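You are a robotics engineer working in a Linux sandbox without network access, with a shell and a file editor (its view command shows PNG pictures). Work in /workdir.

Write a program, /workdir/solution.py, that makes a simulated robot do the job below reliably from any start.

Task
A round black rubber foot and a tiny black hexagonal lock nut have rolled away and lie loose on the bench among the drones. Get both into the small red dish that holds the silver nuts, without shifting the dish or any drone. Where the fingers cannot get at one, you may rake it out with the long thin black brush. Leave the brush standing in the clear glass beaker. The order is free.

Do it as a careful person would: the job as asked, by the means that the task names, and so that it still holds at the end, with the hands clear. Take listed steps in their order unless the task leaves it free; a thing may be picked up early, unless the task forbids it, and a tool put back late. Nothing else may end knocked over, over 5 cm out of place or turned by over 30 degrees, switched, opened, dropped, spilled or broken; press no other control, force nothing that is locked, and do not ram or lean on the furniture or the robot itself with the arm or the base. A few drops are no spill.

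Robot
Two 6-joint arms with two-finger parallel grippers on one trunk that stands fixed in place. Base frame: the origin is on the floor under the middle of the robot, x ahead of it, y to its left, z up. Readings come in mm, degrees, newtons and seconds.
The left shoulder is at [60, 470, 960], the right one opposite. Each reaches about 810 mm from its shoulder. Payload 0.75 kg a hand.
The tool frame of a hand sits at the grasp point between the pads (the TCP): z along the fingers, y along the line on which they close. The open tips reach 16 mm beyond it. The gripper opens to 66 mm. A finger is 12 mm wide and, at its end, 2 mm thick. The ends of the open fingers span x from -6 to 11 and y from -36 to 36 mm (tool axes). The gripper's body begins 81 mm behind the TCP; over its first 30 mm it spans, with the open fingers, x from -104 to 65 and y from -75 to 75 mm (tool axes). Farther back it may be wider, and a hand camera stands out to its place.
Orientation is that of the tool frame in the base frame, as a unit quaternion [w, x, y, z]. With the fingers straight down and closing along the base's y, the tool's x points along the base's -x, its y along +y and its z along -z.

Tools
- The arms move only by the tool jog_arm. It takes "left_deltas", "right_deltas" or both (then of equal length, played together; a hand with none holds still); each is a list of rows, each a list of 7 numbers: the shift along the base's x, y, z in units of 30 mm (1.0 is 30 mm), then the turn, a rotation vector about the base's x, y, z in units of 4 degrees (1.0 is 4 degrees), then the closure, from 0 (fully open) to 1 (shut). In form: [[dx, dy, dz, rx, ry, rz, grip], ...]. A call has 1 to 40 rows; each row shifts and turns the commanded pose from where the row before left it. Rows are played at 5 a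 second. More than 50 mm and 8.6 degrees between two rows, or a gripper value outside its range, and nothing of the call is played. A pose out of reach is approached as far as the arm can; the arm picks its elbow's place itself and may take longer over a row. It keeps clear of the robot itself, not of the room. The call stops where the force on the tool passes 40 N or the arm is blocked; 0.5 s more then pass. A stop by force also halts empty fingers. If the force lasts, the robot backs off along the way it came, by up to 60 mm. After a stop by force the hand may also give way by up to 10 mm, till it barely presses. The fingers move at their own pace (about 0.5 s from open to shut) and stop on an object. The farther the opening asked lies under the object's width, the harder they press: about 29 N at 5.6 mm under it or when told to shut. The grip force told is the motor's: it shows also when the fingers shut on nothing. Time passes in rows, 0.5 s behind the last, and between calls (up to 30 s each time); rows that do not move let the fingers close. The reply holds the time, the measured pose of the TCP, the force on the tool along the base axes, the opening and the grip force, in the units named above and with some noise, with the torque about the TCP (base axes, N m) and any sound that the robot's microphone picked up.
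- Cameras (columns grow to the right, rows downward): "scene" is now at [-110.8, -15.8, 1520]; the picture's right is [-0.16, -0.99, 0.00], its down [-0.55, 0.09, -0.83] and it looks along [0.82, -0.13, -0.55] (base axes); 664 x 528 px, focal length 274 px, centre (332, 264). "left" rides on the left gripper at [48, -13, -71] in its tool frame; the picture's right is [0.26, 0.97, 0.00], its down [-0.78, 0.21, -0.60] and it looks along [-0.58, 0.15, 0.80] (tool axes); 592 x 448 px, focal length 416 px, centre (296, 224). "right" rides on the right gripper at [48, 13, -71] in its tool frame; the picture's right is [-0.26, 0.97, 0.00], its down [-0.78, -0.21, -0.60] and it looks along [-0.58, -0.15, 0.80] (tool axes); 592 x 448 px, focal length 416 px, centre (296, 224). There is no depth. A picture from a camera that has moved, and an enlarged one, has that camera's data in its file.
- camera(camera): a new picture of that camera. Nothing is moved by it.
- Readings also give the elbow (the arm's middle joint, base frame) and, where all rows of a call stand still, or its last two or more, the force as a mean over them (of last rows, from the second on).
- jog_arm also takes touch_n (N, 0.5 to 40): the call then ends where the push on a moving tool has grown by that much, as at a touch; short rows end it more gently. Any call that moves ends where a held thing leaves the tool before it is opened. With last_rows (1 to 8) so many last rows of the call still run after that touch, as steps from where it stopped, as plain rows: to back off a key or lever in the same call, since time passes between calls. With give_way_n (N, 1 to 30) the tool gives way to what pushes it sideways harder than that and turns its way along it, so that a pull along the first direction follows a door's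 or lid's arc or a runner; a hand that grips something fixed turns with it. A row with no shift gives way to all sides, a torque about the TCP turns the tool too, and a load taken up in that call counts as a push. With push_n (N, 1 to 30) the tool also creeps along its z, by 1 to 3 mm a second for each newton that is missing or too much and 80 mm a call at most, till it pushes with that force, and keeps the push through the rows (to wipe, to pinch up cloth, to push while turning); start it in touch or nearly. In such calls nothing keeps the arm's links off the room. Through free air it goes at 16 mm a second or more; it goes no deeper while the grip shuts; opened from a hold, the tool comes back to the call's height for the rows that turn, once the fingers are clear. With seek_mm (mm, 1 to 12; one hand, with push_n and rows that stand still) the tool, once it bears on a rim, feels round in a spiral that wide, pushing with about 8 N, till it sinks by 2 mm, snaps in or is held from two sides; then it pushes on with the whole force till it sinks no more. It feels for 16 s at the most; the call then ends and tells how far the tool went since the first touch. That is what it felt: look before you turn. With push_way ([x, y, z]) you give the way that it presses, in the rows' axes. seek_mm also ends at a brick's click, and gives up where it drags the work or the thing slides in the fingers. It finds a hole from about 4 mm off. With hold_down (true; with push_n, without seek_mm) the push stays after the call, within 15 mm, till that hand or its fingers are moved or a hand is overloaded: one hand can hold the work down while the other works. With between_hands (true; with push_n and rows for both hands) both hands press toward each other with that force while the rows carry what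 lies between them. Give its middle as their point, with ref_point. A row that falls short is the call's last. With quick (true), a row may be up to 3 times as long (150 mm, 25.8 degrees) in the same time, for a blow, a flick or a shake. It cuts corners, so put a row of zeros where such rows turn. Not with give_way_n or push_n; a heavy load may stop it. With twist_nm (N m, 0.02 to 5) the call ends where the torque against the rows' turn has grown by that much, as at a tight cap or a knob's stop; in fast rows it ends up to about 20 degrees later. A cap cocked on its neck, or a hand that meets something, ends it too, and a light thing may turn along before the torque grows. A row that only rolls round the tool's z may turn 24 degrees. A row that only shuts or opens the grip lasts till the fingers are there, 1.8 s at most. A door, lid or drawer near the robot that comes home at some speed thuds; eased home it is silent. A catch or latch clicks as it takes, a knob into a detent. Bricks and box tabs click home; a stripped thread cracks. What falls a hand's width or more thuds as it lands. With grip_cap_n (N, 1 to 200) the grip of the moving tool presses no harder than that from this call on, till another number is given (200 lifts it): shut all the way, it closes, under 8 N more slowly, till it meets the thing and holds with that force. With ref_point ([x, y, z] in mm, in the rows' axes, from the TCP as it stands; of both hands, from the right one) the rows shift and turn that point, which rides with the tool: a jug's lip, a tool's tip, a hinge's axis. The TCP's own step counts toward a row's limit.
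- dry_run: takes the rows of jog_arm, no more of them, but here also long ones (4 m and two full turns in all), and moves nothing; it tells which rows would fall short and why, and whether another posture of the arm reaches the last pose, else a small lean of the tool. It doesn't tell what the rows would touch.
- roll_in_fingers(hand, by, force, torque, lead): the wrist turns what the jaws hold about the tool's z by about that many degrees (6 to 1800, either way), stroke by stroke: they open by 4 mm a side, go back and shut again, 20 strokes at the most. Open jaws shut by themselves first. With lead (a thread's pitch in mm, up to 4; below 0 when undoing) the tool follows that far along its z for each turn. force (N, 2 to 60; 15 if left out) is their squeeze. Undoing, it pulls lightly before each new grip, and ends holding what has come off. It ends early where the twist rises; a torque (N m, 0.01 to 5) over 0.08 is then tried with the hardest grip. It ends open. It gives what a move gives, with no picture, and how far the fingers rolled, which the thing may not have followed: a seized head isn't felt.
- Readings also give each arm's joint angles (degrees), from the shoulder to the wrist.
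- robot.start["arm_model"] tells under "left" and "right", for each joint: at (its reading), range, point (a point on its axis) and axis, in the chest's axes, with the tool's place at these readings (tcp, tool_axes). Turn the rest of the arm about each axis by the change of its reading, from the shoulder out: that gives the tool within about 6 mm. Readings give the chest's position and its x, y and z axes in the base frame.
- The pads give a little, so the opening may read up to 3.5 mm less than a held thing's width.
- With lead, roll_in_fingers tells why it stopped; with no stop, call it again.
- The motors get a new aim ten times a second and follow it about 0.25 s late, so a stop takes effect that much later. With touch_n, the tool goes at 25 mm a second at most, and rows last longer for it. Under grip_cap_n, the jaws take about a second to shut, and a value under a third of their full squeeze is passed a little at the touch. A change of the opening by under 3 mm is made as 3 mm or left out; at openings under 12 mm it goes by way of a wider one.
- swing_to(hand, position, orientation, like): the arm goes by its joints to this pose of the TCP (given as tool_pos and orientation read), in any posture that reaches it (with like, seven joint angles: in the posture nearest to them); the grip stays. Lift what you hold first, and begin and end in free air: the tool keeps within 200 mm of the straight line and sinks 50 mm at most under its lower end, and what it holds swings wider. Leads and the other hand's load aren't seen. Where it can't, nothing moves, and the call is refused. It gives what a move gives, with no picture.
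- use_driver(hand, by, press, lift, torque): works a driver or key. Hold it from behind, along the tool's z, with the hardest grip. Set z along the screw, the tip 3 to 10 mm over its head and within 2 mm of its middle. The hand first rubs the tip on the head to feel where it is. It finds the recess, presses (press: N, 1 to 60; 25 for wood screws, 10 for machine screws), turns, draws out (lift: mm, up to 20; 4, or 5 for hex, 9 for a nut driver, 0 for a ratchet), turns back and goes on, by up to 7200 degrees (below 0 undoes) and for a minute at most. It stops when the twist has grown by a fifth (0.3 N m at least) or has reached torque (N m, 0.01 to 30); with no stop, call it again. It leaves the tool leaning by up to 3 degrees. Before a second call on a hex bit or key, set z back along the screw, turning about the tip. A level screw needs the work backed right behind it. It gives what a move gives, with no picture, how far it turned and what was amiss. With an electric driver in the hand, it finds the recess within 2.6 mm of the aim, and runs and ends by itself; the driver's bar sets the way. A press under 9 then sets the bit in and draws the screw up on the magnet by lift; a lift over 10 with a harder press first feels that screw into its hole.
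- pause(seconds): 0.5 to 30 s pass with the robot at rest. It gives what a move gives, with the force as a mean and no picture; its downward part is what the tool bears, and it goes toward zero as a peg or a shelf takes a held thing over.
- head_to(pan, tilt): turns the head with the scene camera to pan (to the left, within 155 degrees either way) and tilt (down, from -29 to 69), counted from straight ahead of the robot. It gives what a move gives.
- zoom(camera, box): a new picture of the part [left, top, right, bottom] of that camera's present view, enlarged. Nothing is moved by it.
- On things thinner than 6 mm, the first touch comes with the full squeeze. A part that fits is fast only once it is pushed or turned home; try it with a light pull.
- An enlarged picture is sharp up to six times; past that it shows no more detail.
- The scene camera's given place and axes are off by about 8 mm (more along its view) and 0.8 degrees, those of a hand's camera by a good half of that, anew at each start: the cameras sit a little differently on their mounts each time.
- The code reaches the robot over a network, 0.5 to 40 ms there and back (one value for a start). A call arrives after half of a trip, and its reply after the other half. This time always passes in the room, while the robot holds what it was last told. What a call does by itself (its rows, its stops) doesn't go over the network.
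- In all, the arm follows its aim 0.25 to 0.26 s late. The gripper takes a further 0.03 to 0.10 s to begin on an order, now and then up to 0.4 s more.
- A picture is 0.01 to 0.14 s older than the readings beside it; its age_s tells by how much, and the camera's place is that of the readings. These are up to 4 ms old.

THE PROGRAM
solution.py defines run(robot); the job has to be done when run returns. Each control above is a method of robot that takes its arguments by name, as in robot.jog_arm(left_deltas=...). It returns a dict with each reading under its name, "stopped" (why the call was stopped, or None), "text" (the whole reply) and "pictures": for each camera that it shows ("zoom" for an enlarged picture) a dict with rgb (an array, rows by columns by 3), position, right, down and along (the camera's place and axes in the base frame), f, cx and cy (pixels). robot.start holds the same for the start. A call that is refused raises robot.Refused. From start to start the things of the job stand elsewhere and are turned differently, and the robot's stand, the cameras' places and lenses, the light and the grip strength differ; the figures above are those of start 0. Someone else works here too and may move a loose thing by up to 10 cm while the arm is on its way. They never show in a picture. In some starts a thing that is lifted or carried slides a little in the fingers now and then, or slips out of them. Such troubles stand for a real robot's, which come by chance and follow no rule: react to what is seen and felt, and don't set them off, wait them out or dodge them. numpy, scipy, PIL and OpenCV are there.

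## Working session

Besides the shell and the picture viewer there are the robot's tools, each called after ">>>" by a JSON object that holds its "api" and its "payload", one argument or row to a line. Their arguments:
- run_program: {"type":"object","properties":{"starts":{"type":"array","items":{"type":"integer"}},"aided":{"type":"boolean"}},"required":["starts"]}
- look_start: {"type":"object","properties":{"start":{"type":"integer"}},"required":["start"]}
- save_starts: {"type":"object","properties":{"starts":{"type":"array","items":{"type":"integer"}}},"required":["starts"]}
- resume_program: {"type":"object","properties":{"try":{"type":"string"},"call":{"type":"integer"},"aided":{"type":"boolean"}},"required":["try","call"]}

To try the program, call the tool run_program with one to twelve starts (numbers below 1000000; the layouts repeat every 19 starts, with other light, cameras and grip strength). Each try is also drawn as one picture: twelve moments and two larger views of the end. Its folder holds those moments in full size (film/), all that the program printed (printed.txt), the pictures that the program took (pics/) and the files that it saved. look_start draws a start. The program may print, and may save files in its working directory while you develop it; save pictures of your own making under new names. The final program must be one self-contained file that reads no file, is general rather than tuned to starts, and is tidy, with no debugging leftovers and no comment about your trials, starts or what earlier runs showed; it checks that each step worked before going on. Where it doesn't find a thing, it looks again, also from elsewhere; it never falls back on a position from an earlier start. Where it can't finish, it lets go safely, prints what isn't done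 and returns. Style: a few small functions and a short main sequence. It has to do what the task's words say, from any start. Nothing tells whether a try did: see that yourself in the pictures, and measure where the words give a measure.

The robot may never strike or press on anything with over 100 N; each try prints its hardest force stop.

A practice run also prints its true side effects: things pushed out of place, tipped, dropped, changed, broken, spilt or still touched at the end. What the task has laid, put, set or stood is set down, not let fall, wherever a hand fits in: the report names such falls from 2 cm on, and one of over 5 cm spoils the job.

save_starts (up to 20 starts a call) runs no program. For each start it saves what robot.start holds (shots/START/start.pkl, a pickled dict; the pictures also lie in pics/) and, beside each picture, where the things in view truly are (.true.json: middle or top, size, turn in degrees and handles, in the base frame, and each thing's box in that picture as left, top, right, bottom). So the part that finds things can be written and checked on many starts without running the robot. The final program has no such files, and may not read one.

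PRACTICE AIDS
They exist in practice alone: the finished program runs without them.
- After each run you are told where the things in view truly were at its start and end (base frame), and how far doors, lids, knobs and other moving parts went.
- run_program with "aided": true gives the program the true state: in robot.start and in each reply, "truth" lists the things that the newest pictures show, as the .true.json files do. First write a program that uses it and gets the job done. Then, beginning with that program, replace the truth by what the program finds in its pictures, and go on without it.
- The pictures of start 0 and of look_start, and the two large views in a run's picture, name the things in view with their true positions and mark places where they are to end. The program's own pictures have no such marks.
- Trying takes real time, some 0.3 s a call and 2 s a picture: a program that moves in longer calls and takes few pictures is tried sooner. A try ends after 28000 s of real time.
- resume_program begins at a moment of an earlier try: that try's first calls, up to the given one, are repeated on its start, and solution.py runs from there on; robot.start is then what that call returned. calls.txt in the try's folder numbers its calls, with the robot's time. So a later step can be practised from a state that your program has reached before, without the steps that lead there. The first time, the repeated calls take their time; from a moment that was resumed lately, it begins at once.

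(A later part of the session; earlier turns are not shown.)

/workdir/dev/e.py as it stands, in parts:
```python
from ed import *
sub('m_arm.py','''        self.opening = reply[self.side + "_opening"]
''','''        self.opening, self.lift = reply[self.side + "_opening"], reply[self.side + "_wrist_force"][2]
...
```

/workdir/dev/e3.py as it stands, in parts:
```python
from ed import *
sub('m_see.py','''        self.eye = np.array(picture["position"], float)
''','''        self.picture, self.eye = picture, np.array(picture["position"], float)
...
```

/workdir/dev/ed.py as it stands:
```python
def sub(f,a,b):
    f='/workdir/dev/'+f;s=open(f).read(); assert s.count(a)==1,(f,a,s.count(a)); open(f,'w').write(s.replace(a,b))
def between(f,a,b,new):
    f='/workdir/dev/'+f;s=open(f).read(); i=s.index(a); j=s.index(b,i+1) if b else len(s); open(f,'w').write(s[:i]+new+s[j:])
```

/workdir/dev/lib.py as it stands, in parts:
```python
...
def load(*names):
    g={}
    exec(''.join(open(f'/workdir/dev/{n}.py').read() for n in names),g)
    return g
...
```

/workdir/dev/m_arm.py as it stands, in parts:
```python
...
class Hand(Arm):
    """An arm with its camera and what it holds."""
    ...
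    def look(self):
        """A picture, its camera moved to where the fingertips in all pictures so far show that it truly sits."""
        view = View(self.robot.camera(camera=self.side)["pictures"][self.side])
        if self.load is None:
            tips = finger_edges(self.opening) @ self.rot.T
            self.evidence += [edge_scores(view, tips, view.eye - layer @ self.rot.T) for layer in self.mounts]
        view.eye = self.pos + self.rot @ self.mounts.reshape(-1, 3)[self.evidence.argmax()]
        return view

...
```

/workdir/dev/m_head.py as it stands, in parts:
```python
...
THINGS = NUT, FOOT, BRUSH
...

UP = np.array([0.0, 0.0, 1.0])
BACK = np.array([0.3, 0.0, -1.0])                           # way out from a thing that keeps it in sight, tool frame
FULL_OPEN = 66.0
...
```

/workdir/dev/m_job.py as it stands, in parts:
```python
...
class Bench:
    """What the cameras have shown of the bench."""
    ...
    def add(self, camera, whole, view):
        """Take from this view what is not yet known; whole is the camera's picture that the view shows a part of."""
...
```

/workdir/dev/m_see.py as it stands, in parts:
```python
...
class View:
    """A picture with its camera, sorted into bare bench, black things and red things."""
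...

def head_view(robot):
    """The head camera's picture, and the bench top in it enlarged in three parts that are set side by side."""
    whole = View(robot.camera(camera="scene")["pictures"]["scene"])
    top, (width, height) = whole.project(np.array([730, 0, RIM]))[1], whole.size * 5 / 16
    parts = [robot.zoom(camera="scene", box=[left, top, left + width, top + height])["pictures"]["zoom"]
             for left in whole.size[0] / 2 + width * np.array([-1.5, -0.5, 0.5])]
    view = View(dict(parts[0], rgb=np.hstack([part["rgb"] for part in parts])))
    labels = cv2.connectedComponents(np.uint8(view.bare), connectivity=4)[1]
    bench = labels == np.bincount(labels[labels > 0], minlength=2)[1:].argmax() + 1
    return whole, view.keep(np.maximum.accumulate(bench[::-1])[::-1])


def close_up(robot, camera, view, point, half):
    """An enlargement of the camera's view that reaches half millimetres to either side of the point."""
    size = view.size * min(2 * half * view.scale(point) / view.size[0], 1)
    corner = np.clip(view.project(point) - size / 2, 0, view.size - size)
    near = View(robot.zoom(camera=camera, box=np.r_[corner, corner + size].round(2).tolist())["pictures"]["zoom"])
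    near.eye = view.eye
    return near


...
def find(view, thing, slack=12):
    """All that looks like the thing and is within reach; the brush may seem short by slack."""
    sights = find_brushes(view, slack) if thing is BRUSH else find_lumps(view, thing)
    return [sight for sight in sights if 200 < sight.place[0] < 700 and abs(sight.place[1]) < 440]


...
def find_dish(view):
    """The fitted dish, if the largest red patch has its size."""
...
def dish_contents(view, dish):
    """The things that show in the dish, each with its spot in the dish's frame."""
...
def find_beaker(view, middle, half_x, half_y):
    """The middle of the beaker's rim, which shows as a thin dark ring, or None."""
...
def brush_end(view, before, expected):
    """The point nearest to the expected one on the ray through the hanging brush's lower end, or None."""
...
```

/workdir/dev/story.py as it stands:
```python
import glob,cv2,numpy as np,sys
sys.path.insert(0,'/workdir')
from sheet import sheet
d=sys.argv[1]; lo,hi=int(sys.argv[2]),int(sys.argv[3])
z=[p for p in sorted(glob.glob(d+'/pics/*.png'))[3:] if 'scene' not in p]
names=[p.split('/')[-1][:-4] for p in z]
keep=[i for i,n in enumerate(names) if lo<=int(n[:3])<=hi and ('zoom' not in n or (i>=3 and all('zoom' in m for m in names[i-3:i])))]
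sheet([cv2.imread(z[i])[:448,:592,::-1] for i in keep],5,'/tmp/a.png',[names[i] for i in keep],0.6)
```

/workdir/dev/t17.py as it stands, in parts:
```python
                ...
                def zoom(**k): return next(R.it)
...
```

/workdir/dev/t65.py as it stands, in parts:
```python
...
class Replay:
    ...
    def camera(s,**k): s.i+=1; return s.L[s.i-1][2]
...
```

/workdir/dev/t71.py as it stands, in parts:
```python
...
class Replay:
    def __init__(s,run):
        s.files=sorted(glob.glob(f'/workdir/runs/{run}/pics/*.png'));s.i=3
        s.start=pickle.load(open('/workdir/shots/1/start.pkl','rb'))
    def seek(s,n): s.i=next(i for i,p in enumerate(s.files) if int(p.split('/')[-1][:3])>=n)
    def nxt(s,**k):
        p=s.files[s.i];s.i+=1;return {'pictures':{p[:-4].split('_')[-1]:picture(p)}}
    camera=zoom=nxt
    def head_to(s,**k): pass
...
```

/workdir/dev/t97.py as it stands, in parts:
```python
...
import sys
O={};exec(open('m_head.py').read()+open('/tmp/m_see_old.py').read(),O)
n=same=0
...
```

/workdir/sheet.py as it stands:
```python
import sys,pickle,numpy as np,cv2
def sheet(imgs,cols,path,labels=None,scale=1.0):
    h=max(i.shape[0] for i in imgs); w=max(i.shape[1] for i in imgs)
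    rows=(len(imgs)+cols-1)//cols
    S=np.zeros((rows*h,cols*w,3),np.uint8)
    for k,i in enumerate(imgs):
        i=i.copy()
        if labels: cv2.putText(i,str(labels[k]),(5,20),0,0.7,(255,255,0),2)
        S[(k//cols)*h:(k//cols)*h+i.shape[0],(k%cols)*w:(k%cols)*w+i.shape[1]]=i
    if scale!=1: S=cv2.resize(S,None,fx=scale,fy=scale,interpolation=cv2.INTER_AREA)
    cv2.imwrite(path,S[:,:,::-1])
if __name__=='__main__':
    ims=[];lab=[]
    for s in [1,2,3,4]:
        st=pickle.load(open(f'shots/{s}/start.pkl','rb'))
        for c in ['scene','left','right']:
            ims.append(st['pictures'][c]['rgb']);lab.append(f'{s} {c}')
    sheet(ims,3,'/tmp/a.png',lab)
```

```bash
cd /workdir/dev; python - <<'E'
from ed import *
sub('m_head.py','''UP = np.array([0.0, 0.0, 1.0])
''','''ROOM_TINT, BENCH_TINT = np.array([1.06, 1, 0.89]), np.array([1.08, 1, 0.86])     # red and blue against green
UP = np.array([0.0, 0.0, 1.0])
''')
sub('m_see.py','''def head_view(robot):
''','''def snap(robot, camera, box=None):
    """A new picture or enlargement. Where the camera's first picture shows a strong colour cast, that is taken out."""
    reply = robot.camera(camera=camera) if box is None else robot.zoom(camera=camera, box=np.round(box, 2).tolist())
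    picture = reply["pictures"][camera if box is None else "zoom"]
    first = robot.start["pictures"][camera]["rgb"][::4, ::4].reshape(-1, 3) + 14.0     # 14 offsets the tone curve
    first = first[(first.max(axis=1) > 55) & (first.max(axis=1) < 260)]
    cast = np.median(first / first[:, 1:2], axis=0) / ROOM_TINT
    if abs(np.log(cast)).max() < 0.17:
        return picture
    rgb = np.maximum((picture["rgb"] + 14.0) / cast - 14, 0)
    bright = (rgb / BENCH_TINT).max(axis=2, keepdims=True) * BENCH_TINT                 # stands in for clipped colours
    return dict(picture, rgb=np.where(picture["rgb"] > 245, bright, rgb))


def head_view(robot):
''')
sub('m_see.py','''View(robot.camera(camera="scene")["pictures"]["scene"])''','''View(snap(robot, "scene"))''')
sub('m_see.py','''    parts = [robot.zoom(camera="scene", box=[left, top, left + width, top + height])["pictures"]["zoom"]
''','''    parts = [snap(robot, "scene", [left, top, left + width, top + height])
''')
sub('m_see.py','''View(robot.zoom(camera=camera, box=np.r_[corner, corner + size].round(2).tolist())["pictures"]["zoom"])''','''View(snap(robot, camera, np.r_[corner, corner + size]))''')
sub('m_arm.py','''View(self.robot.camera(camera=self.side)["pictures"][self.side])''','''View(snap(self.robot, self.side))''')
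sub('t71.py','''        s.start=pickle.load(open('/workdir/shots/1/start.pkl','rb'))
''','''        s.start=pickle.load(open('/workdir/shots/1/start.pkl','rb'))
        for c in ('scene','left','right'):
            try: s.start['pictures'][c]['rgb']=picture(f'/workdir/runs/{run}/pics/000_{c}.png')['rgb']
            except Exception: pass
''')
E
cat > t103.py <<'E'
from t71 import *
r=Replay('055_start135')
class B(Bench): pass
def view_at(n):
    r.seek(n);return head_view(r)
ims=[]
for n in (7,89,160):
    whole,v=view_at(n)
    d=find_dish(v)
    print(n,{t.name:[s.place for s in find(v,t)] for t in THINGS},d and (d.middle,round(d.seen)),find_beaker(v,[500,150],230,400))
    if d:
        c=dish_contents(v,d);print([(t.name[0],s[:2]) for t,s in c])
    if n!=89:
        ims+=[v.rgb.clip(0,255).astype('uint8'),np.uint8(np.dstack([v.red,v.bare,v.black])*255)]
for n in (200,254,303):
    r.seek(n);z=View(snap(r,'scene',[0,0,1,1]));print(brush_end(z,v,np.array([435,260,1020.])))
sheet(ims,1,'/tmp/a.png',None,0.8)
E
python t103.py
```

```text
7 {'lock nut': [array([ 360.1, -320.6,  900. ])], 'rubber foot': [array([ 391. , -121.7,  900. ])], 'brush': [array([337. ,  99.4, 900. ])]} (array([ 473.9, -121.7,  905.3]), 276) [435. 261. 995.]
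[('s', array([-24.,   9.])), ('s', array([27., 14.])), ('s', array([ 1., 14.])), ('s', array([ -2., -20.])), ('s', array([-26., -16.])), ('s', array([ 21., -17.]))]
89 {'lock nut': [], 'rubber foot': [array([ 390.9, -121.5,  900. ])], 'brush': [array([336.8,  99.3, 900. ])]} (array([ 474.5, -121.6,  904.9]), 276) [435. 260. 995.]
[('r', array([12., 15.])), ('l', array([-16.,   3.])), ('s', array([-32.,   4.])), ('s', array([31.,  7.])), ('s', array([-26., -16.])), ('s', array([ -2., -19.])), ('s', array([ 21., -18.])), ('s', array([-33.,  20.])), ('s', array([-10.,  -6.])), ('s', array([-5., 18.])), ('s', array([33., -5.])), ('s', array([-23.,  10.]))]
160 {'lock nut': [], 'rubber foot': [], 'brush': [array([336.8,  99.4, 900. ])]} (array([ 474.6, -121.6,  904.9]), 264) [435. 260. 995.]
[('r', array([7., 0.])), ('l', array([-15.,   3.])), ('s', array([-32.,   9.])), ('s', array([31., 10.])), ('s', array([-26., -16.])), ('s', array([-2., 18.])), ('s', array([34., -5.])), ('s', array([ 22., -16.])), ('s', array([-23.,   9.])), ('s', array([-14.,  -6.]))]
[ 442.   262.7 1030. ]
[ 442.5  262.2 1030.2]
[ 442.2  261.9 1029.6]
```

View /tmp/a.png

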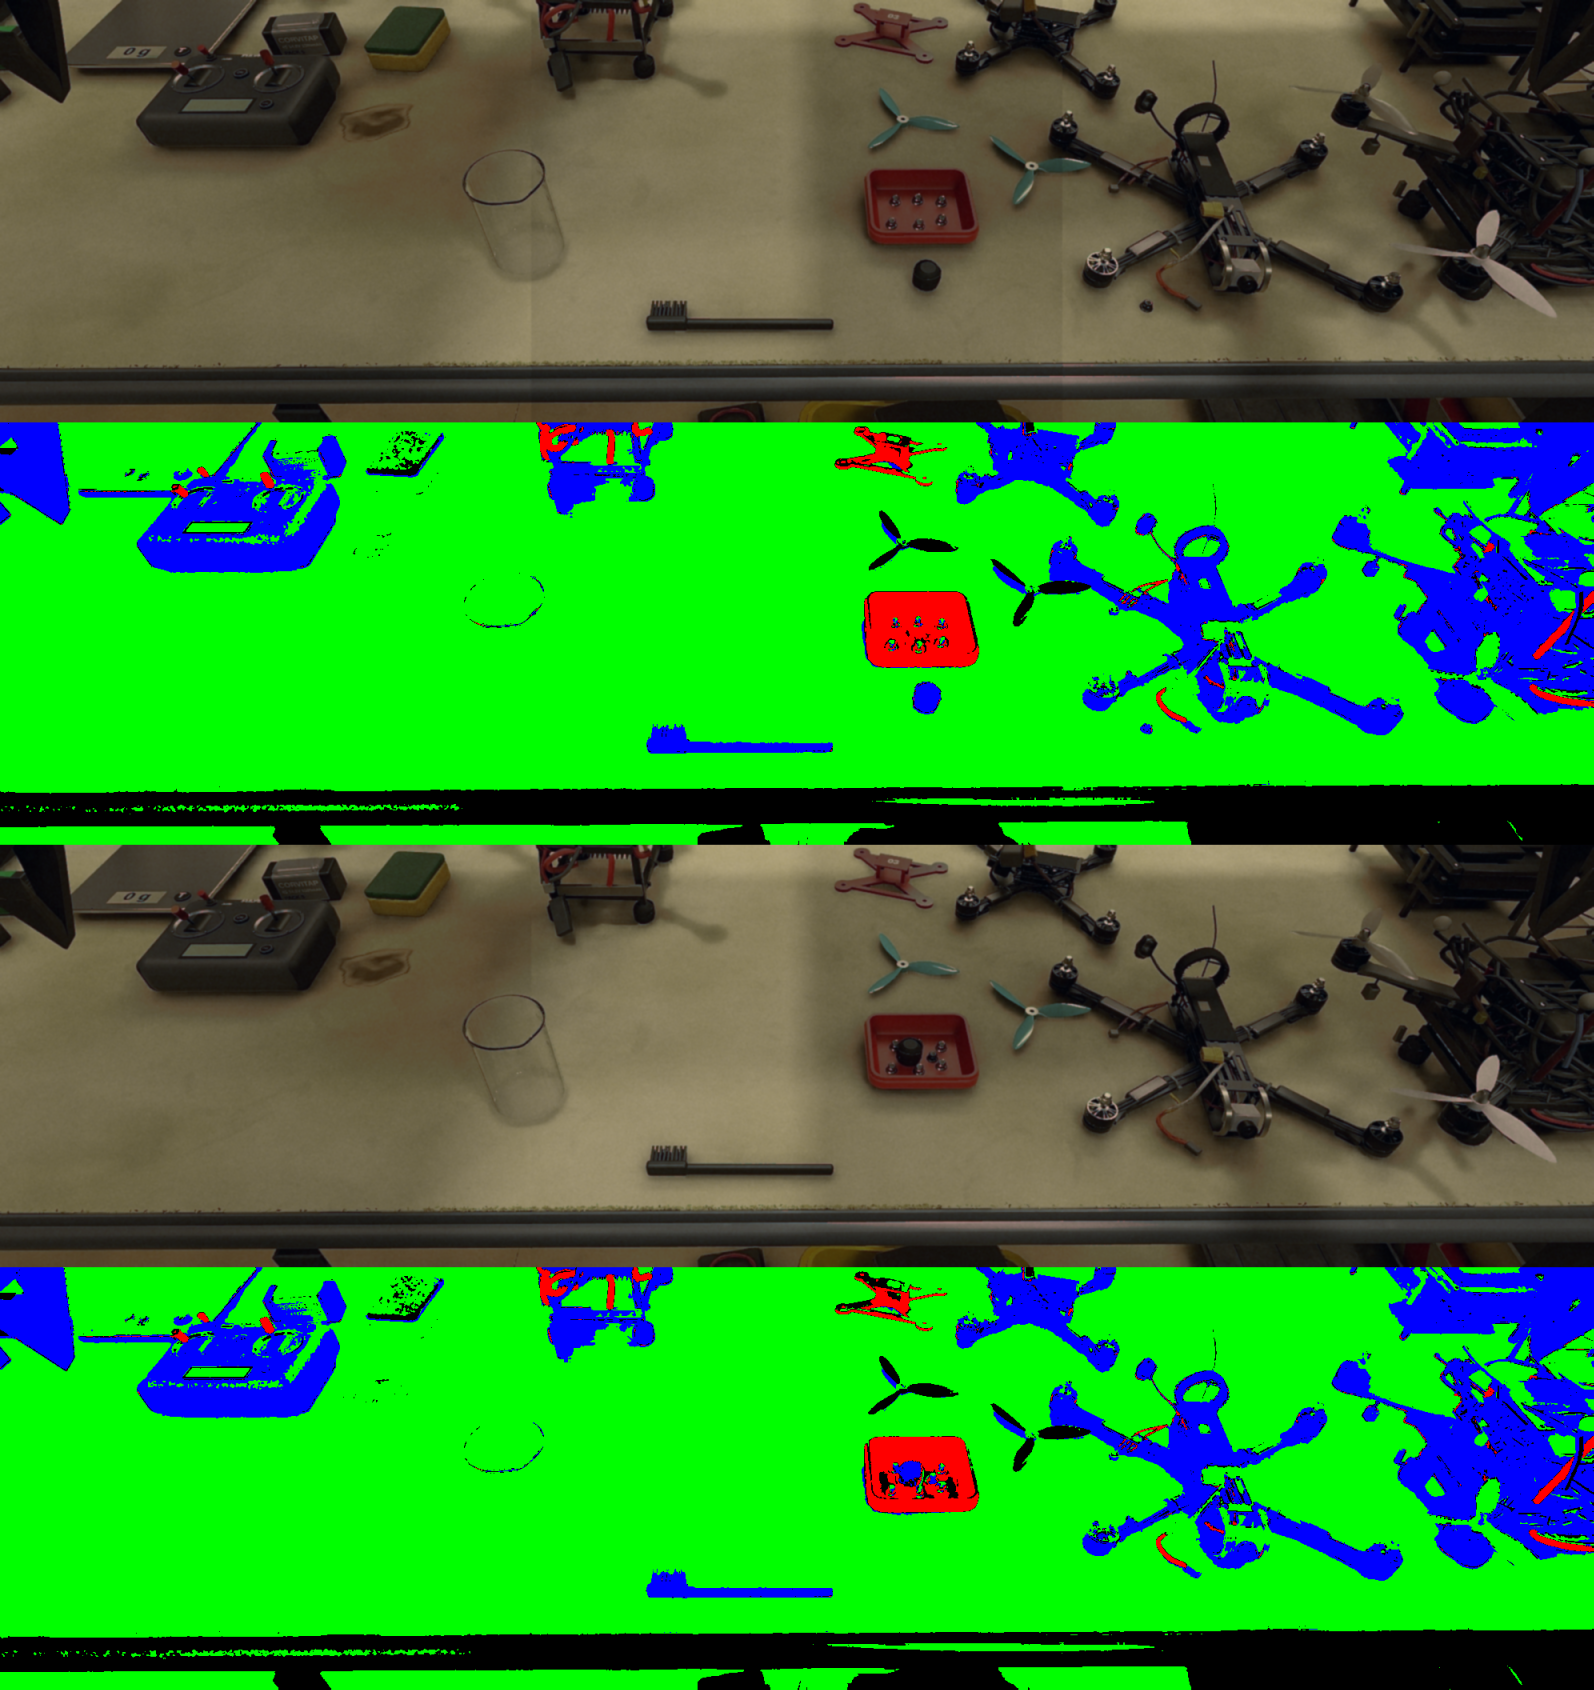

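```bash
cd /workdir/dev; python - <<'E'
from ed import *
between('m_see.py','    rgb = np.maximum((picture["rgb"] + 14.0)','\n\ndef head_view','''    rgb, clipped = np.maximum((picture["rgb"] + 14.0) / cast - 14, 0), picture["rgb"] > 245
    plain = (rgb * ~clipped / BENCH_TINT).max(axis=2, keepdims=True) * BENCH_TINT
    return dict(picture, rgb=rgb + clipped * abs(plain - rgb))      # a clipped colour is truly stronger than it reads
''')
E
python t103.py; cat > t104.py <<'E'
from t71 import *
import sys
def tint(rgb,c):
    return np.clip(np.rint((rgb+14.0)*c-14),0,255).astype('uint8')
class R(Replay):
    def __init__(s,run,c):
        super().__init__(run);s.c=np.array(c)
        for k in s.start['pictures'].values(): k['rgb']=tint(k['rgb'],s.c)
    def nxt(s,**k):
        r=super().nxt(**k)
        for p in r['pictures'].values(): p['rgb']=tint(p['rgb'],s.c)
        return r
    camera=zoom=nxt
for run in ('055_start136','055_start139','055_start145'):
  for c in ([1,1,1],[1.17,1,.85],[1.3,1,.8],[1.8,.8,.5],[.8,1,1.25],[.45,.8,1.8],[.7,1.3,.7],[1.3,.7,1.3]):
    r=R(run,c);b=Bench(r)
    line=[run[-3:],c,[len(v) for v in b.sights.values()],b.beaker is not None,b.dish and round(b.dish.seen),''.join(t.name[0] for t,_ in b.contents)]
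    hands={s:Hand(r,s) for s in ('left','right')}
    out=[]
    for side in hands:
        fs=[i for i,p in enumerate(r.files) if p.endswith(side+'.png')][1:]
        if not fs: continue
        for i in fs[:2]:
            r.i=i;v=View(snap(r,side));out.append(''.join(str(len(find(v,t,45))) for t in THINGS))
    print(*line,out,flush=True)
E
python t104.py
```

```text
7 {'lock nut': [array([ 360.1, -320.6,  900. ])], 'rubber foot': [array([ 391. , -121.7,  900. ])], 'brush': [array([337. ,  99.4, 900. ])]} (array([ 460.2, -120.2,  919. ]), 300) [435. 261. 995.]
[('s', array([-21.,  11.])), ('s', array([-24., -15.])), ('s', array([28., 15.])), ('s', array([ 2., 17.])), ('s', array([ -1., -18.])), ('s', array([ 22., -16.]))]
89 {'lock nut': [], 'rubber foot': [array([ 390.8, -121.5,  900. ])], 'brush': [array([336.8,  99.3, 900. ])]} (array([ 463.3, -120.8,  915.6]), 259) [435. 260. 995.]
[('l', array([-13.,   3.])), ('s', array([28., 14.])), ('s', array([ 2., 17.])), ('s', array([ -1., -19.])), ('s', array([-24., -15.])), ('s', array([-22.,  10.])), ('s', array([ 21., -18.]))]
160 {'lock nut': [], 'rubber foot': [], 'brush': [array([336.8,  99.4, 900. ])]} (array([ 464.1, -120.6,  914.9]), 271) [435. 260. 995.]
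[('r', array([ 8., -1.])), ('l', array([-12.,   4.])), ('s', array([-22.,  10.])), ('s', array([-25., -16.])), ('s', array([28., 14.])), ('s', array([ 1., 17.])), ('s', array([ 22., -17.]))]
[ 442.   262.7 1030. ]
[ 442.5  262.  1030.2]
[ 442.2  261.9 1029.6]
136 [1, 1, 1] [1, 1, 1] True 291 ssssss ['010', '010', '110', '101']
136 [1.17, 1, 0.85] [1, 1, 1] True 291 ssssss ['010', '010', '110', '101']
136 [1.3, 1, 0.8] [1, 1, 1] True 291 ssssss ['010', '010', '110', '101']
136 [1.8, 0.8, 0.5] [3, 1, 1] True 291 ssssss ['010', '010', '110', '100']
136 [0.8, 1, 1.25] [1, 1, 1] True 291 ssssss ['010', '010', '110', '101']
136 [0.45, 0.8, 1.8] [1, 1, 1] True 291 ssssss ['010', '010', '110', '100']
136 [0.7, 1.3, 0.7] [1, 1, 1] True 291 ssssss ['010', '010', '110', '101']
136 [1.3, 0.7, 1.3] [1, 1, 1] True 294 ssssss ['010', '010', '110', '100']
139 [1, 1, 1] [1, 1, 1] True 321 ssssss ['001', '001', '100', '100']
139 [1.17, 1, 0.85] [1, 1, 1] True 333 ssssss ['001', '001', '100', '100']
139 [1.3, 1, 0.8] [1, 1, 1] True 318 ssssss ['001', '001', '100', '100']
139 [1.8, 0.8, 0.5] [2, 1, 1] True 327 sssssss ['001', '001', '100', '100']
139 [0.8, 1, 1.25] [1, 1, 1] True 321 ssssss ['001', '001', '000', '000']
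139 [0.45, 0.8, 1.8] [1, 1, 1] True 327 ssssss ['001', '001', '100', '101']
139 [0.7, 1.3, 0.7] [1, 1, 1] True 327 ssssss ['001', '001', '100', '100']
139 [1.3, 0.7, 1.3] [1, 1, 1] True 324 ssssss ['001', '001', '100', '100']
145 [1, 1, 1] [1, 1, 1] True 315 ssssss ['001', '001', '100', '101']
145 [1.17, 1, 0.85] [1, 1, 1] True 315 ssssss ['001', '001', '100', '101']
145 [1.3, 1, 0.8] [1, 1, 1] True 312 ssssss ['001', '001', '100', '101']
145 [1.8, 0.8, 0.5] [1, 1, 1] True 312 ssssss ['001', '001', '100', '101']
145 [0.8, 1, 1.25] [1, 1, 1] True 315 ssssss ['001', '001', '100', '101']
145 [0.45, 0.8, 1.8] [1, 1, 1] True 315 ssssss ['001', '001', '100', '100']
145 [0.7, 1.3, 0.7] [1, 1, 1] True 309 ssssss ['001', '001', '100', '101']
145 [1.3, 0.7, 1.3] [1, 1, 1] True 318 ssssss ['001', '001', '100', '101']
```

```bash
cd /workdir/dev; python - <<'E'
from ed import *
between('m_see.py','    if abs(np.log(cast)).max() < 0.17:','\n\ndef head_view','''    if cast.max() < 1.28 * cast.min():
        return picture
    levels = np.maximum((picture["rgb"] + 14.0) / cast - 14, 0) / BENCH_TINT
    _, middle, top = np.split(np.sort(levels, axis=2), 3, axis=2)
    unclipped = np.maximum(top, 2 * levels - middle)        # a clipped colour is truly stronger than it reads
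    return dict(picture, rgb=np.where(picture["rgb"] > 245, unclipped, levels) * BENCH_TINT)
''')
E
python t103.py; python t104.py | grep -E "^139|0.8, 1, 1.25"; cat > t105.py <<'E'
from t71 import *
seen=set()
for run in sorted(glob.glob('/workdir/runs/0[3-9]*_start*'))[::-1]:
    run=run.split('/')[-1];n=run.split('start')[1]
    if n in seen: continue
    seen.add(n)
    for cam in ('scene','left','right'):
        try: rgb=picture(f'/workdir/runs/{run}/pics/000_{cam}.png')['rgb']
        except Exception: continue
        first=rgb[::4,::4].reshape(-1,3)+14.0
        first=first[(first.max(1)>55)&(first.max(1)<260)]
        cast=np.median(first/first[:,1:2],axis=0)/ROOM_TINT
        if cast.max()>1.22*cast.min(): print(run,cam,np.round(cast*100),round(cast.max()/cast.min(),2))
print(len(seen))
E
python t105.py
```

```text
7 {'lock nut': [array([ 360.1, -320.6,  900. ])], 'rubber foot': [array([ 391. , -121.7,  900. ])], 'brush': [array([337. ,  99.4, 900. ])]} (array([ 460.2, -120.2,  919. ]), 300) [435. 261. 995.]
[('s', array([-21.,  11.])), ('s', array([-24., -15.])), ('s', array([28., 15.])), ('s', array([ 2., 17.])), ('s', array([ -1., -18.])), ('s', array([ 22., -16.]))]
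89 {'lock nut': [], 'rubber foot': [array([ 390.8, -121.5,  900. ])], 'brush': [array([336.8,  99.3, 900. ])]} (array([ 463.3, -120.8,  915.6]), 259) [435. 260. 995.]
[('l', array([-13.,   3.])), ('s', array([28., 14.])), ('s', array([ 2., 17.])), ('s', array([ -1., -19.])), ('s', array([-24., -15.])), ('s', array([-22.,  10.])), ('s', array([ 21., -18.]))]
160 {'lock nut': [], 'rubber foot': [], 'brush': [array([336.8,  99.4, 900. ])]} (array([ 464.1, -120.6,  914.9]), 271) [435. 260. 995.]
[('r', array([ 8., -1.])), ('l', array([-12.,   4.])), ('s', array([-22.,  10.])), ('s', array([-25., -16.])), ('s', array([28., 14.])), ('s', array([ 1., 17.])), ('s', array([ 22., -17.]))]
[ 442.   262.7 1030. ]
[ 442.5  262.  1030.2]
[ 442.2  261.9 1029.6]
136 [0.8, 1, 1.25] [1, 1, 1] True 291 ssssss ['010', '010', '110', '101']
139 [1, 1, 1] [1, 1, 1] True 321 ssssss ['001', '001', '100', '100']
139 [1.17, 1, 0.85] [1, 1, 1] True 333 ssssss ['001', '001', '100', '100']
139 [1.3, 1, 0.8] [1, 1, 1] True 318 ssssss ['001', '001', '100', '100']
139 [1.8, 0.8, 0.5] [2, 1, 1] True 327 sssssss ['001', '001', '100', '100']
139 [0.8, 1, 1.25] [1, 1, 1] True 321 ssssss ['001', '001', '100', '100']
139 [0.45, 0.8, 1.8] [1, 1, 1] True 327 ssssss ['001', '001', '100', '101']
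139 [0.7, 1.3, 0.7] [1, 1, 1] True 327 ssssss ['001', '001', '100', '100']
139 [1.3, 0.7, 1.3] [1, 1, 1] True 324 ssssss ['001', '001', '100', '100']
145 [0.8, 1, 1.25] [1, 1, 1] True 315 ssssss ['001', '001', '100', '101']
055_start135 scene [254. 100.  70.] 3.62
054_start1038 scene [ 92. 100. 115.] 1.25
054_start1019 scene [ 91. 100. 116.] 1.27
045_start108 scene [ 92. 100. 115.] 1.24
045_start102 right [110. 100.  87.] 1.27
042_start92 left [113. 100.  92.] 1.24
036_start73 scene [ 90. 100. 115.] 1.28
031_start36 scene [ 88. 100. 117.] 1.33
124
```

```bash
cd /workdir; sed -n 25,70p runs/055_start141/calls.txt | cut -c1-160 | tr '\n' ';'; echo; ls runs/055_start141/pics/*.png | xargs -n1 basename | tr '\n' ' '; python dev/story.py runs/055_start141 10 80; ls runs/055_start141
```

```text
25 28.5 s jog_arm;26 28.6 s camera;27 31.1 s jog_arm;28 32.0 s jog_arm;29 32.9 s jog_arm;30 34.2 s jog_arm;31 35.2 s jog_arm;32 35.2 s camera;33 39.1 s jog_arm;34 40.1 s jog_arm;35 41.3 s jog_arm;36 41.4 s camera;37 44.3 s jog_arm;38 45.3 s jog_arm;39 46.6 s jog_arm;40 47.5 s jog_arm;41 47.5 s camera;42 50.6 s jog_arm;43 51.6 s jog_arm;44 53.3 s jog_arm;45 60.4 s jog_arm;46 60.4 s camera;47 61.7 s jog_arm;48 61.7 s camera;49 64.2 s jog_arm;50 65.5 s jog_arm;51 67.4 s jog_arm;52 72.1 s jog_arm;53 72.9 s swing_to;54 73.0 s camera;55 73.0 s zoom;56 73.0 s zoom;57 73.1 s zoom;58 73.7 s zoom;59 77.1 s jog_arm;60 78.4 s jog_arm;61 78.4 s camera;62 82.1 s jog_arm;63 82.1 s camera;64 84.6 s jog_arm;65 86.0 s jog_arm;66 86.9 s jog_arm;67 87.8 s jog_arm;68 88.7 s jog_arm;69 89.7 s jog_arm;70 90.6 s jog_arm;
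000_left.png 000_right.png 000_scene.png 007_scene.png 008_zoom.png 009_zoom.png 010_zoom.png 011_zoom.png 015_right.png 017_right.png 030_right.png 037_right.png 042_right.png 048_right.png 055_right.png 057_right.png 065_scene.png 066_zoom.png 067_zoom.png 068_zoom.png 069_zoom.png 073_right.png 075_right.png 086_right.png 092_right.png 098_right.png 101_right.png 114_scene.png 115_zoom.png 116_zoom.png 117_zoom.png 118_zoom.png 121_left.png 124_left.png 148_zoom.png 173_scene.png 174_zoom.png 175_zoom.png 176_zoom.png 177_zoom.png calls.txt
film
film.png
pics
printed.txt
solution.py
```

View /tmp/a.png

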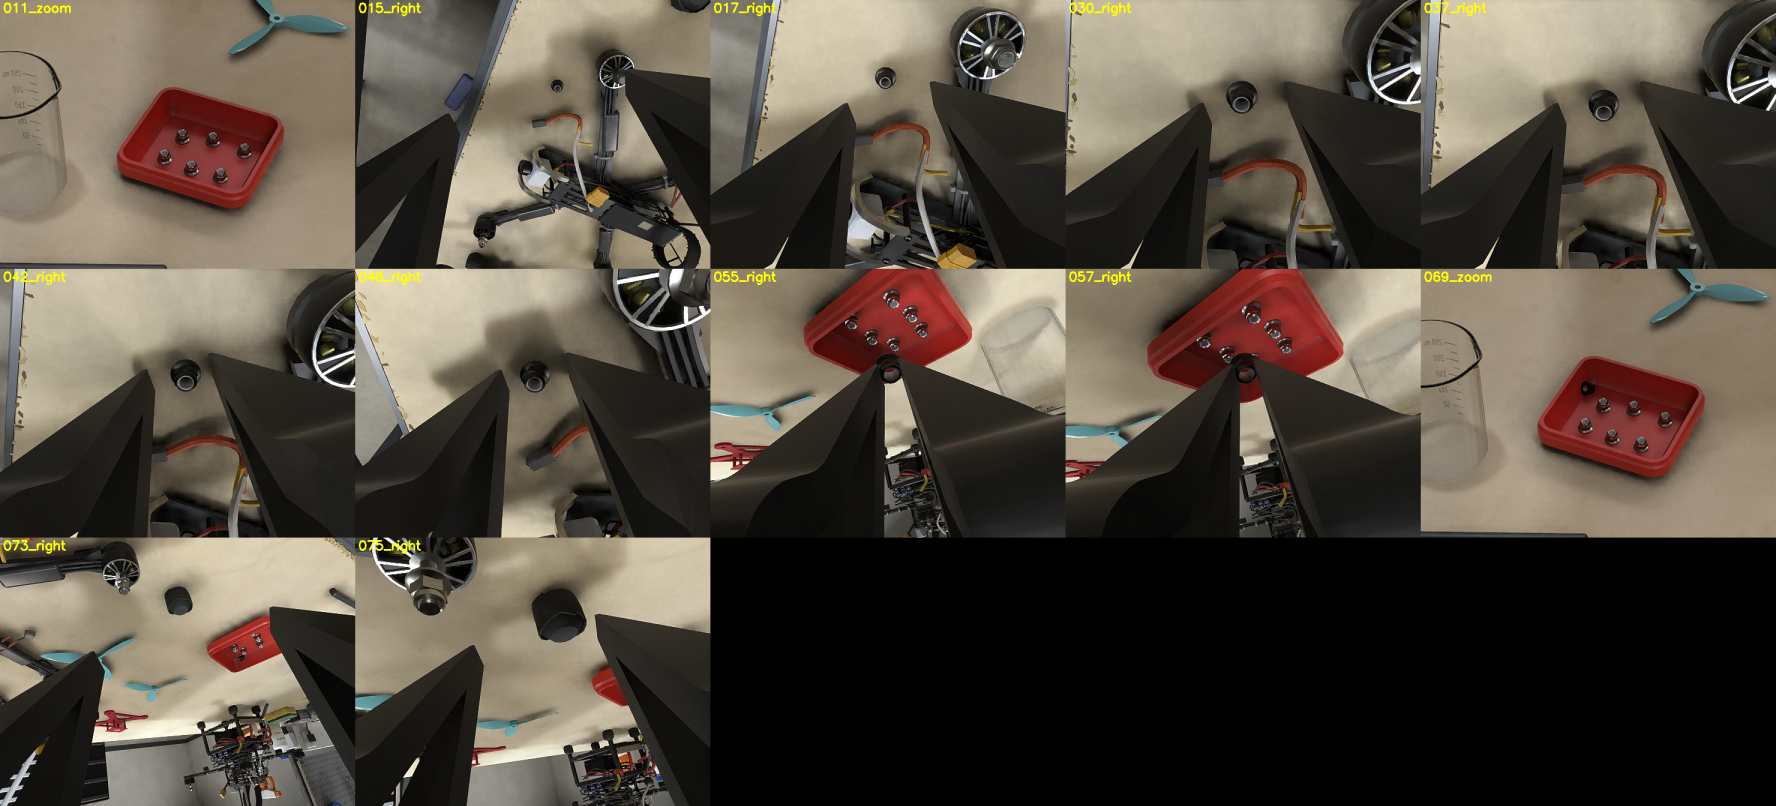

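```bash
cd /workdir; cat dev/m_head.py dev/m_see.py dev/m_arm.py dev/m_job.py > solution.py; awk 'length>120' solution.py; python -m py_compile solution.py; df -h /workdir | tail -1; du -sh runs shots
```

```text
/dev/vda        252G   20G   62G  24% /
16G	runs
147M	shots
```

>>> {"api": "run_program", "payload": {
  "starts": [135]
}}

```text
start 135: the program ran to its end; ended at 178 s after 144 calls; force stops 0; side effects: none; picture: runs/056_start135/film.png
truly, at the start (base frame, mm): rubber foot middle [389.0, -117.0, 911.0], turned -82.0 degrees; nut dish middle [480.0, -120.0, 911.0], turned -90.0 degrees; lock nut middle [360.0, -313.0, 904.0], turned -70.0 degrees; flux brush middle [347.0, 52.0, 906.0], turned -90.0 degrees; lab beaker middle [434.0, 258.0, 947.0], turned 36.0 degrees; long-range drone motor middle [391.0, -275.0, 920.0], turned to 0.0 degrees (shut 0.0, open 360.0); spare nut middle [461.0, -118.0, 906.0], turned -67.0 degrees; spare nut middle [468.0, -141.0, 906.0], turned -84.0 degrees; spare nut middle [463.0, -92.0, 906.0], turned -71.0 degrees; spare nut middle [494.0, -144.0, 906.0], turned -55.0 degrees; spare nut middle [497.0, -121.0, 906.0], turned -41.0 degrees; spare nut middle [496.0, -98.0, 906.0], turned -75.0 degrees; calibration key middle [605.0, 563.0, 945.0], slid to -0.0 (shut 0.0, open 2.0); propeller middle [531.0, -241.0, 904.0], turned 157.0 degrees; pitch stick middle [653.0, 571.0, 969.0], turned to 0.0 degrees (shut 0.0, open 24.0); scout drone motor middle [695.0, 359.0, 1059.0], turned to -0.0 degrees (shut 0.0, open 360.0)
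truly, at the end (base frame, mm): rubber foot middle [478.0, -109.0, 913.0], turned -113.0 degrees; nut dish middle [480.0, -120.0, 911.0], turned -90.0 degrees; lock nut middle [483.0, -145.0, 906.0], turned -19.0 degrees; flux brush middle [445.0, 238.0, 971.0], turned 118.0 degrees; lab beaker middle [434.0, 258.0, 947.0], turned 36.0 degrees; cargo drone tracking ball middle [361.0, -609.0, 1109.0], turned 178.0 degrees; cargo drone tracking ball middle [361.0, -593.0, 1076.0], turned 178.0 degrees; screw-on propeller middle [323.0, -525.0, 1000.0], turned -90.0 degrees; cargo drone motor middle [329.0, -536.0, 987.0], turned to -0.0 degrees (shut 0.0, open 360.0); propeller nut middle [361.0, -518.0, 938.0], turned -90.0 degrees; long-range drone motor middle [361.0, -518.0, 920.0], turned to 0.0 degrees (shut 0.0, open 360.0); propeller nut middle [391.0, -275.0, 938.0], turned -90.0 degrees; long-range drone motor middle [391.0, -275.0, 920.0], turned to 0.0 degrees (shut 0.0, open 360.0); long-range drone middle [484.0, -405.0, 945.0], turned -94.0 degrees; screw-on propeller middle [535.0, -532.0, 1000.0], turned -90.0 degrees; cargo drone motor middle [541.0, -543.0, 987.0], turned to -0.0 degrees (shut 0.0, open 360.0)
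truly, parts that move: long-range drone motor turns from 0 (shut) to 360 (open) degrees: 0 at the start, 0 to 0 on the way, 0 at the end; calibration key slides from 0 (shut) to 2 (open) mm: -0 at the start, -0 to -0 on the way, -0 at the end; pitch stick turns from 0 (shut) to 24 (open) degrees: 0 at the start, 0 to 0 on the way, 0 at the end; scout drone motor turns from 0 (shut) to 360 (open) degrees: -0 at the start, -0 to -0 on the way, -0 at the end; cargo drone motor turns from 0 (shut) to 360 (open) degrees: -0 at the start, -0 to -0 on the way, -0 at the end; long-range drone motor turns from 0 (shut) to 360 (open) degrees: 0 at the start, 0 to 0 on the way, 0 at the end; long-range drone motor turns from 0 (shut) to 360 (open) degrees: 0 at the start, 0 to 0 on the way, 0 at the end; cargo drone motor turns from 0 (shut) to 360 (open) degrees: -0 at the start, -0 to -0 on the way, -0 at the end
All done.
```

>>> {"api": "save_starts", "payload": {
  "starts": [2000,2001,2002,2003,2004,2005,2006,2007,2008,2009,2010,2011,2012,2013,2014,2015,2016,2017,2018,2019]
}}

```text
shots/2000: start.pkl, pics/000_scene.true.json, pics/000_right.true.json, pics/000_left.true.json
shots/2001: start.pkl, pics/000_scene.true.json, pics/000_right.true.json, pics/000_left.true.json
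shots/2002: start.pkl, pics/000_scene.true.json, pics/000_right.true.json, pics/000_left.true.json
shots/2003: start.pkl, pics/000_scene.true.json, pics/000_right.true.json, pics/000_left.true.json
shots/2004: start.pkl, pics/000_scene.true.json, pics/000_right.true.json, pics/000_left.true.json
shots/2005: start.pkl, pics/000_scene.true.json, pics/000_right.true.json, pics/000_left.true.json
shots/2006: start.pkl, pics/000_scene.true.json, pics/000_right.true.json, pics/000_left.true.json
shots/2007: start.pkl, pics/000_scene.true.json, pics/000_right.true.json, pics/000_left.true.json
shots/2008: start.pkl, pics/000_scene.true.json, pics/000_right.true.json, pics/000_left.true.json
shots/2009: start.pkl, pics/000_scene.true.json, pics/000_right.true.json, pics/000_left.true.json
shots/2010: start.pkl, pics/000_scene.true.json, pics/000_right.true.json, pics/000_left.true.json
shots/2011: start.pkl, pics/000_scene.true.json, pics/000_right.true.json, pics/000_left.true.json
shots/2012: start.pkl, pics/000_scene.true.json, pics/000_right.true.json, pics/000_left.true.json
shots/2013: start.pkl, pics/000_scene.true.json, pics/000_right.true.json, pics/000_left.true.json
shots/2014: start.pkl, pics/000_scene.true.json, pics/000_right.true.json, pics/000_left.true.json
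shots/2015: start.pkl, pics/000_scene.true.json, pics/000_right.true.json, pics/000_left.true.json
shots/2016: start.pkl, pics/000_scene.true.json, pics/000_right.true.json, pics/000_left.true.json
shots/2017: start.pkl, pics/000_scene.true.json, pics/000_right.true.json, pics/000_left.true.json
shots/2018: start.pkl, pics/000_scene.true.json, pics/000_right.true.json, pics/000_left.true.json
shots/2019: start.pkl, pics/000_scene.true.json, pics/000_right.true.json, pics/000_left.true.json
```

>>> {"api": "save_starts", "payload": {
  "starts": [2020,2021,2022,2023,2024,2025,2026,2027,2028,2029,2030,2031,2032,2033,2034,2035,2036,2037,2038,2039]
}}

```text
shots/2020: start.pkl, pics/000_scene.true.json, pics/000_right.true.json, pics/000_left.true.json
shots/2021: start.pkl, pics/000_scene.true.json, pics/000_right.true.json, pics/000_left.true.json
shots/2022: start.pkl, pics/000_scene.true.json, pics/000_right.true.json, pics/000_left.true.json
shots/2023: start.pkl, pics/000_scene.true.json, pics/000_right.true.json, pics/000_left.true.json
shots/2024: start.pkl, pics/000_scene.true.json, pics/000_right.true.json, pics/000_left.true.json
shots/2025: start.pkl, pics/000_scene.true.json, pics/000_right.true.json, pics/000_left.true.json
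shots/2026: start.pkl, pics/000_scene.true.json, pics/000_right.true.json, pics/000_left.true.json
shots/2027: start.pkl, pics/000_scene.true.json, pics/000_right.true.json, pics/000_left.true.json
shots/2028: start.pkl, pics/000_scene.true.json, pics/000_right.true.json, pics/000_left.true.json
shots/2029: start.pkl, pics/000_scene.true.json, pics/000_right.true.json, pics/000_left.true.json
shots/2030: start.pkl, pics/000_scene.true.json, pics/000_right.true.json, pics/000_left.true.json
shots/2031: start.pkl, pics/000_scene.true.json, pics/000_right.true.json, pics/000_left.true.json
shots/2032: start.pkl, pics/000_scene.true.json, pics/000_right.true.json, pics/000_left.true.json
shots/2033: start.pkl, pics/000_scene.true.json, pics/000_right.true.json, pics/000_left.true.json
shots/2034: start.pkl, pics/000_scene.true.json, pics/000_right.true.json, pics/000_left.true.json
shots/2035: start.pkl, pics/000_scene.true.json, pics/000_right.true.json, pics/000_left.true.json
shots/2036: start.pkl, pics/000_scene.true.json, pics/000_right.true.json, pics/000_left.true.json
shots/2037: start.pkl, pics/000_scene.true.json, pics/000_right.true.json, pics/000_left.true.json
shots/2038: start.pkl, pics/000_scene.true.json, pics/000_right.true.json, pics/000_left.true.json
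shots/2039: start.pkl, pics/000_scene.true.json, pics/000_right.true.json, pics/000_left.true.json
```

>>> {"api": "save_starts", "payload": {
  "starts": [2040,2041,2042,2043,2044,2045,2046,2047,2048,2049,2050,2051,2052,2053,2054,2055,2056,2057,2058,2059]
}}

```text
shots/2040: start.pkl, pics/000_scene.true.json, pics/000_right.true.json, pics/000_left.true.json
shots/2041: start.pkl, pics/000_scene.true.json, pics/000_right.true.json, pics/000_left.true.json
shots/2042: start.pkl, pics/000_scene.true.json, pics/000_right.true.json, pics/000_left.true.json
shots/2043: start.pkl, pics/000_scene.true.json, pics/000_right.true.json, pics/000_left.true.json
shots/2044: start.pkl, pics/000_scene.true.json, pics/000_right.true.json, pics/000_left.true.json
shots/2045: start.pkl, pics/000_scene.true.json, pics/000_right.true.json, pics/000_left.true.json
shots/2046: start.pkl, pics/000_scene.true.json, pics/000_right.true.json, pics/000_left.true.json
shots/2047: start.pkl, pics/000_scene.true.json, pics/000_right.true.json, pics/000_left.true.json
shots/2048: start.pkl, pics/000_scene.true.json, pics/000_right.true.json, pics/000_left.true.json
shots/2049: start.pkl, pics/000_scene.true.json, pics/000_right.true.json, pics/000_left.true.json
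shots/2050: start.pkl, pics/000_scene.true.json, pics/000_right.true.json, pics/000_left.true.json
shots/2051: start.pkl, pics/000_scene.true.json, pics/000_right.true.json, pics/000_left.true.json
shots/2052: start.pkl, pics/000_scene.true.json, pics/000_right.true.json, pics/000_left.true.json
shots/2053: start.pkl, pics/000_scene.true.json, pics/000_right.true.json, pics/000_left.true.json
shots/2054: start.pkl, pics/000_scene.true.json, pics/000_right.true.json, pics/000_left.true.json
shots/2055: start.pkl, pics/000_scene.true.json, pics/000_right.true.json, pics/000_left.true.json
shots/2056: start.pkl, pics/000_scene.true.json, pics/000_right.true.json, pics/000_left.true.json
shots/2057: start.pkl, pics/000_scene.true.json, pics/000_right.true.json, pics/000_left.true.json
shots/2058: start.pkl, pics/000_scene.true.json, pics/000_right.true.json, pics/000_left.true.json
shots/2059: start.pkl, pics/000_scene.true.json, pics/000_right.true.json, pics/000_left.true.json
```

>>> {"api": "save_starts", "payload": {
  "starts": [2060,2061,2062,2063,2064,2065,2066,2067,2068,2069,2070,2071,2072,2073,2074,2075,2076,2077,2078,2079]
}}

```text
shots/2060: start.pkl, pics/000_scene.true.json, pics/000_right.true.json, pics/000_left.true.json
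shots/2061: start.pkl, pics/000_scene.true.json, pics/000_right.true.json, pics/000_left.true.json
shots/2062: start.pkl, pics/000_scene.true.json, pics/000_right.true.json, pics/000_left.true.json
shots/2063: start.pkl, pics/000_scene.true.json, pics/000_right.true.json, pics/000_left.true.json
shots/2064: start.pkl, pics/000_scene.true.json, pics/000_right.true.json, pics/000_left.true.json
shots/2065: start.pkl, pics/000_scene.true.json, pics/000_right.true.json, pics/000_left.true.json
shots/2066: start.pkl, pics/000_scene.true.json, pics/000_right.true.json, pics/000_left.true.json
shots/2067: start.pkl, pics/000_scene.true.json, pics/000_right.true.json, pics/000_left.true.json
shots/2068: start.pkl, pics/000_scene.true.json, pics/000_right.true.json, pics/000_left.true.json
shots/2069: start.pkl, pics/000_scene.true.json, pics/000_right.true.json, pics/000_left.true.json
shots/2070: start.pkl, pics/000_scene.true.json, pics/000_right.true.json, pics/000_left.true.json
shots/2071: start.pkl, pics/000_scene.true.json, pics/000_right.true.json, pics/000_left.true.json
shots/2072: start.pkl, pics/000_scene.true.json, pics/000_right.true.json, pics/000_left.true.json
shots/2073: start.pkl, pics/000_scene.true.json, pics/000_right.true.json, pics/000_left.true.json
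shots/2074: start.pkl, pics/000_scene.true.json, pics/000_right.true.json, pics/000_left.true.json
shots/2075: start.pkl, pics/000_scene.true.json, pics/000_right.true.json, pics/000_left.true.json
shots/2076: start.pkl, pics/000_scene.true.json, pics/000_right.true.json, pics/000_left.true.json
shots/2077: start.pkl, pics/000_scene.true.json, pics/000_right.true.json, pics/000_left.true.json
shots/2078: start.pkl, pics/000_scene.true.json, pics/000_right.true.json, pics/000_left.true.json
shots/2079: start.pkl, pics/000_scene.true.json, pics/000_right.true.json, pics/000_left.true.json
```

>>> {"api": "save_starts", "payload": {
  "starts": [2080,2081,2082,2083,2084,2085,2086,2087,2088,2089,2090,2091,2092,2093,2094,2095,2096,2097,2098,2099]
}}

```text
shots/2080: start.pkl, pics/000_scene.true.json, pics/000_right.true.json, pics/000_left.true.json
shots/2081: start.pkl, pics/000_scene.true.json, pics/000_right.true.json, pics/000_left.true.json
shots/2082: start.pkl, pics/000_scene.true.json, pics/000_right.true.json, pics/000_left.true.json
shots/2083: start.pkl, pics/000_scene.true.json, pics/000_right.true.json, pics/000_left.true.json
shots/2084: start.pkl, pics/000_scene.true.json, pics/000_right.true.json, pics/000_left.true.json
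shots/2085: start.pkl, pics/000_scene.true.json, pics/000_right.true.json, pics/000_left.true.json
shots/2086: start.pkl, pics/000_scene.true.json, pics/000_right.true.json, pics/000_left.true.json
shots/2087: start.pkl, pics/000_scene.true.json, pics/000_right.true.json, pics/000_left.true.json
shots/2088: start.pkl, pics/000_scene.true.json, pics/000_right.true.json, pics/000_left.true.json
shots/2089: start.pkl, pics/000_scene.true.json, pics/000_right.true.json, pics/000_left.true.json
shots/2090: start.pkl, pics/000_scene.true.json, pics/000_right.true.json, pics/000_left.true.json
shots/2091: start.pkl, pics/000_scene.true.json, pics/000_right.true.json, pics/000_left.true.json
shots/2092: start.pkl, pics/000_scene.true.json, pics/000_right.true.json, pics/000_left.true.json
shots/2093: start.pkl, pics/000_scene.true.json, pics/000_right.true.json, pics/000_left.true.json
shots/2094: start.pkl, pics/000_scene.true.json, pics/000_right.true.json, pics/000_left.true.json
shots/2095: start.pkl, pics/000_scene.true.json, pics/000_right.true.json, pics/000_left.true.json
shots/2096: start.pkl, pics/000_scene.true.json, pics/000_right.true.json, pics/000_left.true.json
shots/2097: start.pkl, pics/000_scene.true.json, pics/000_right.true.json, pics/000_left.true.json
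shots/2098: start.pkl, pics/000_scene.true.json, pics/000_right.true.json, pics/000_left.true.json
shots/2099: start.pkl, pics/000_scene.true.json, pics/000_right.true.json, pics/000_left.true.json
```

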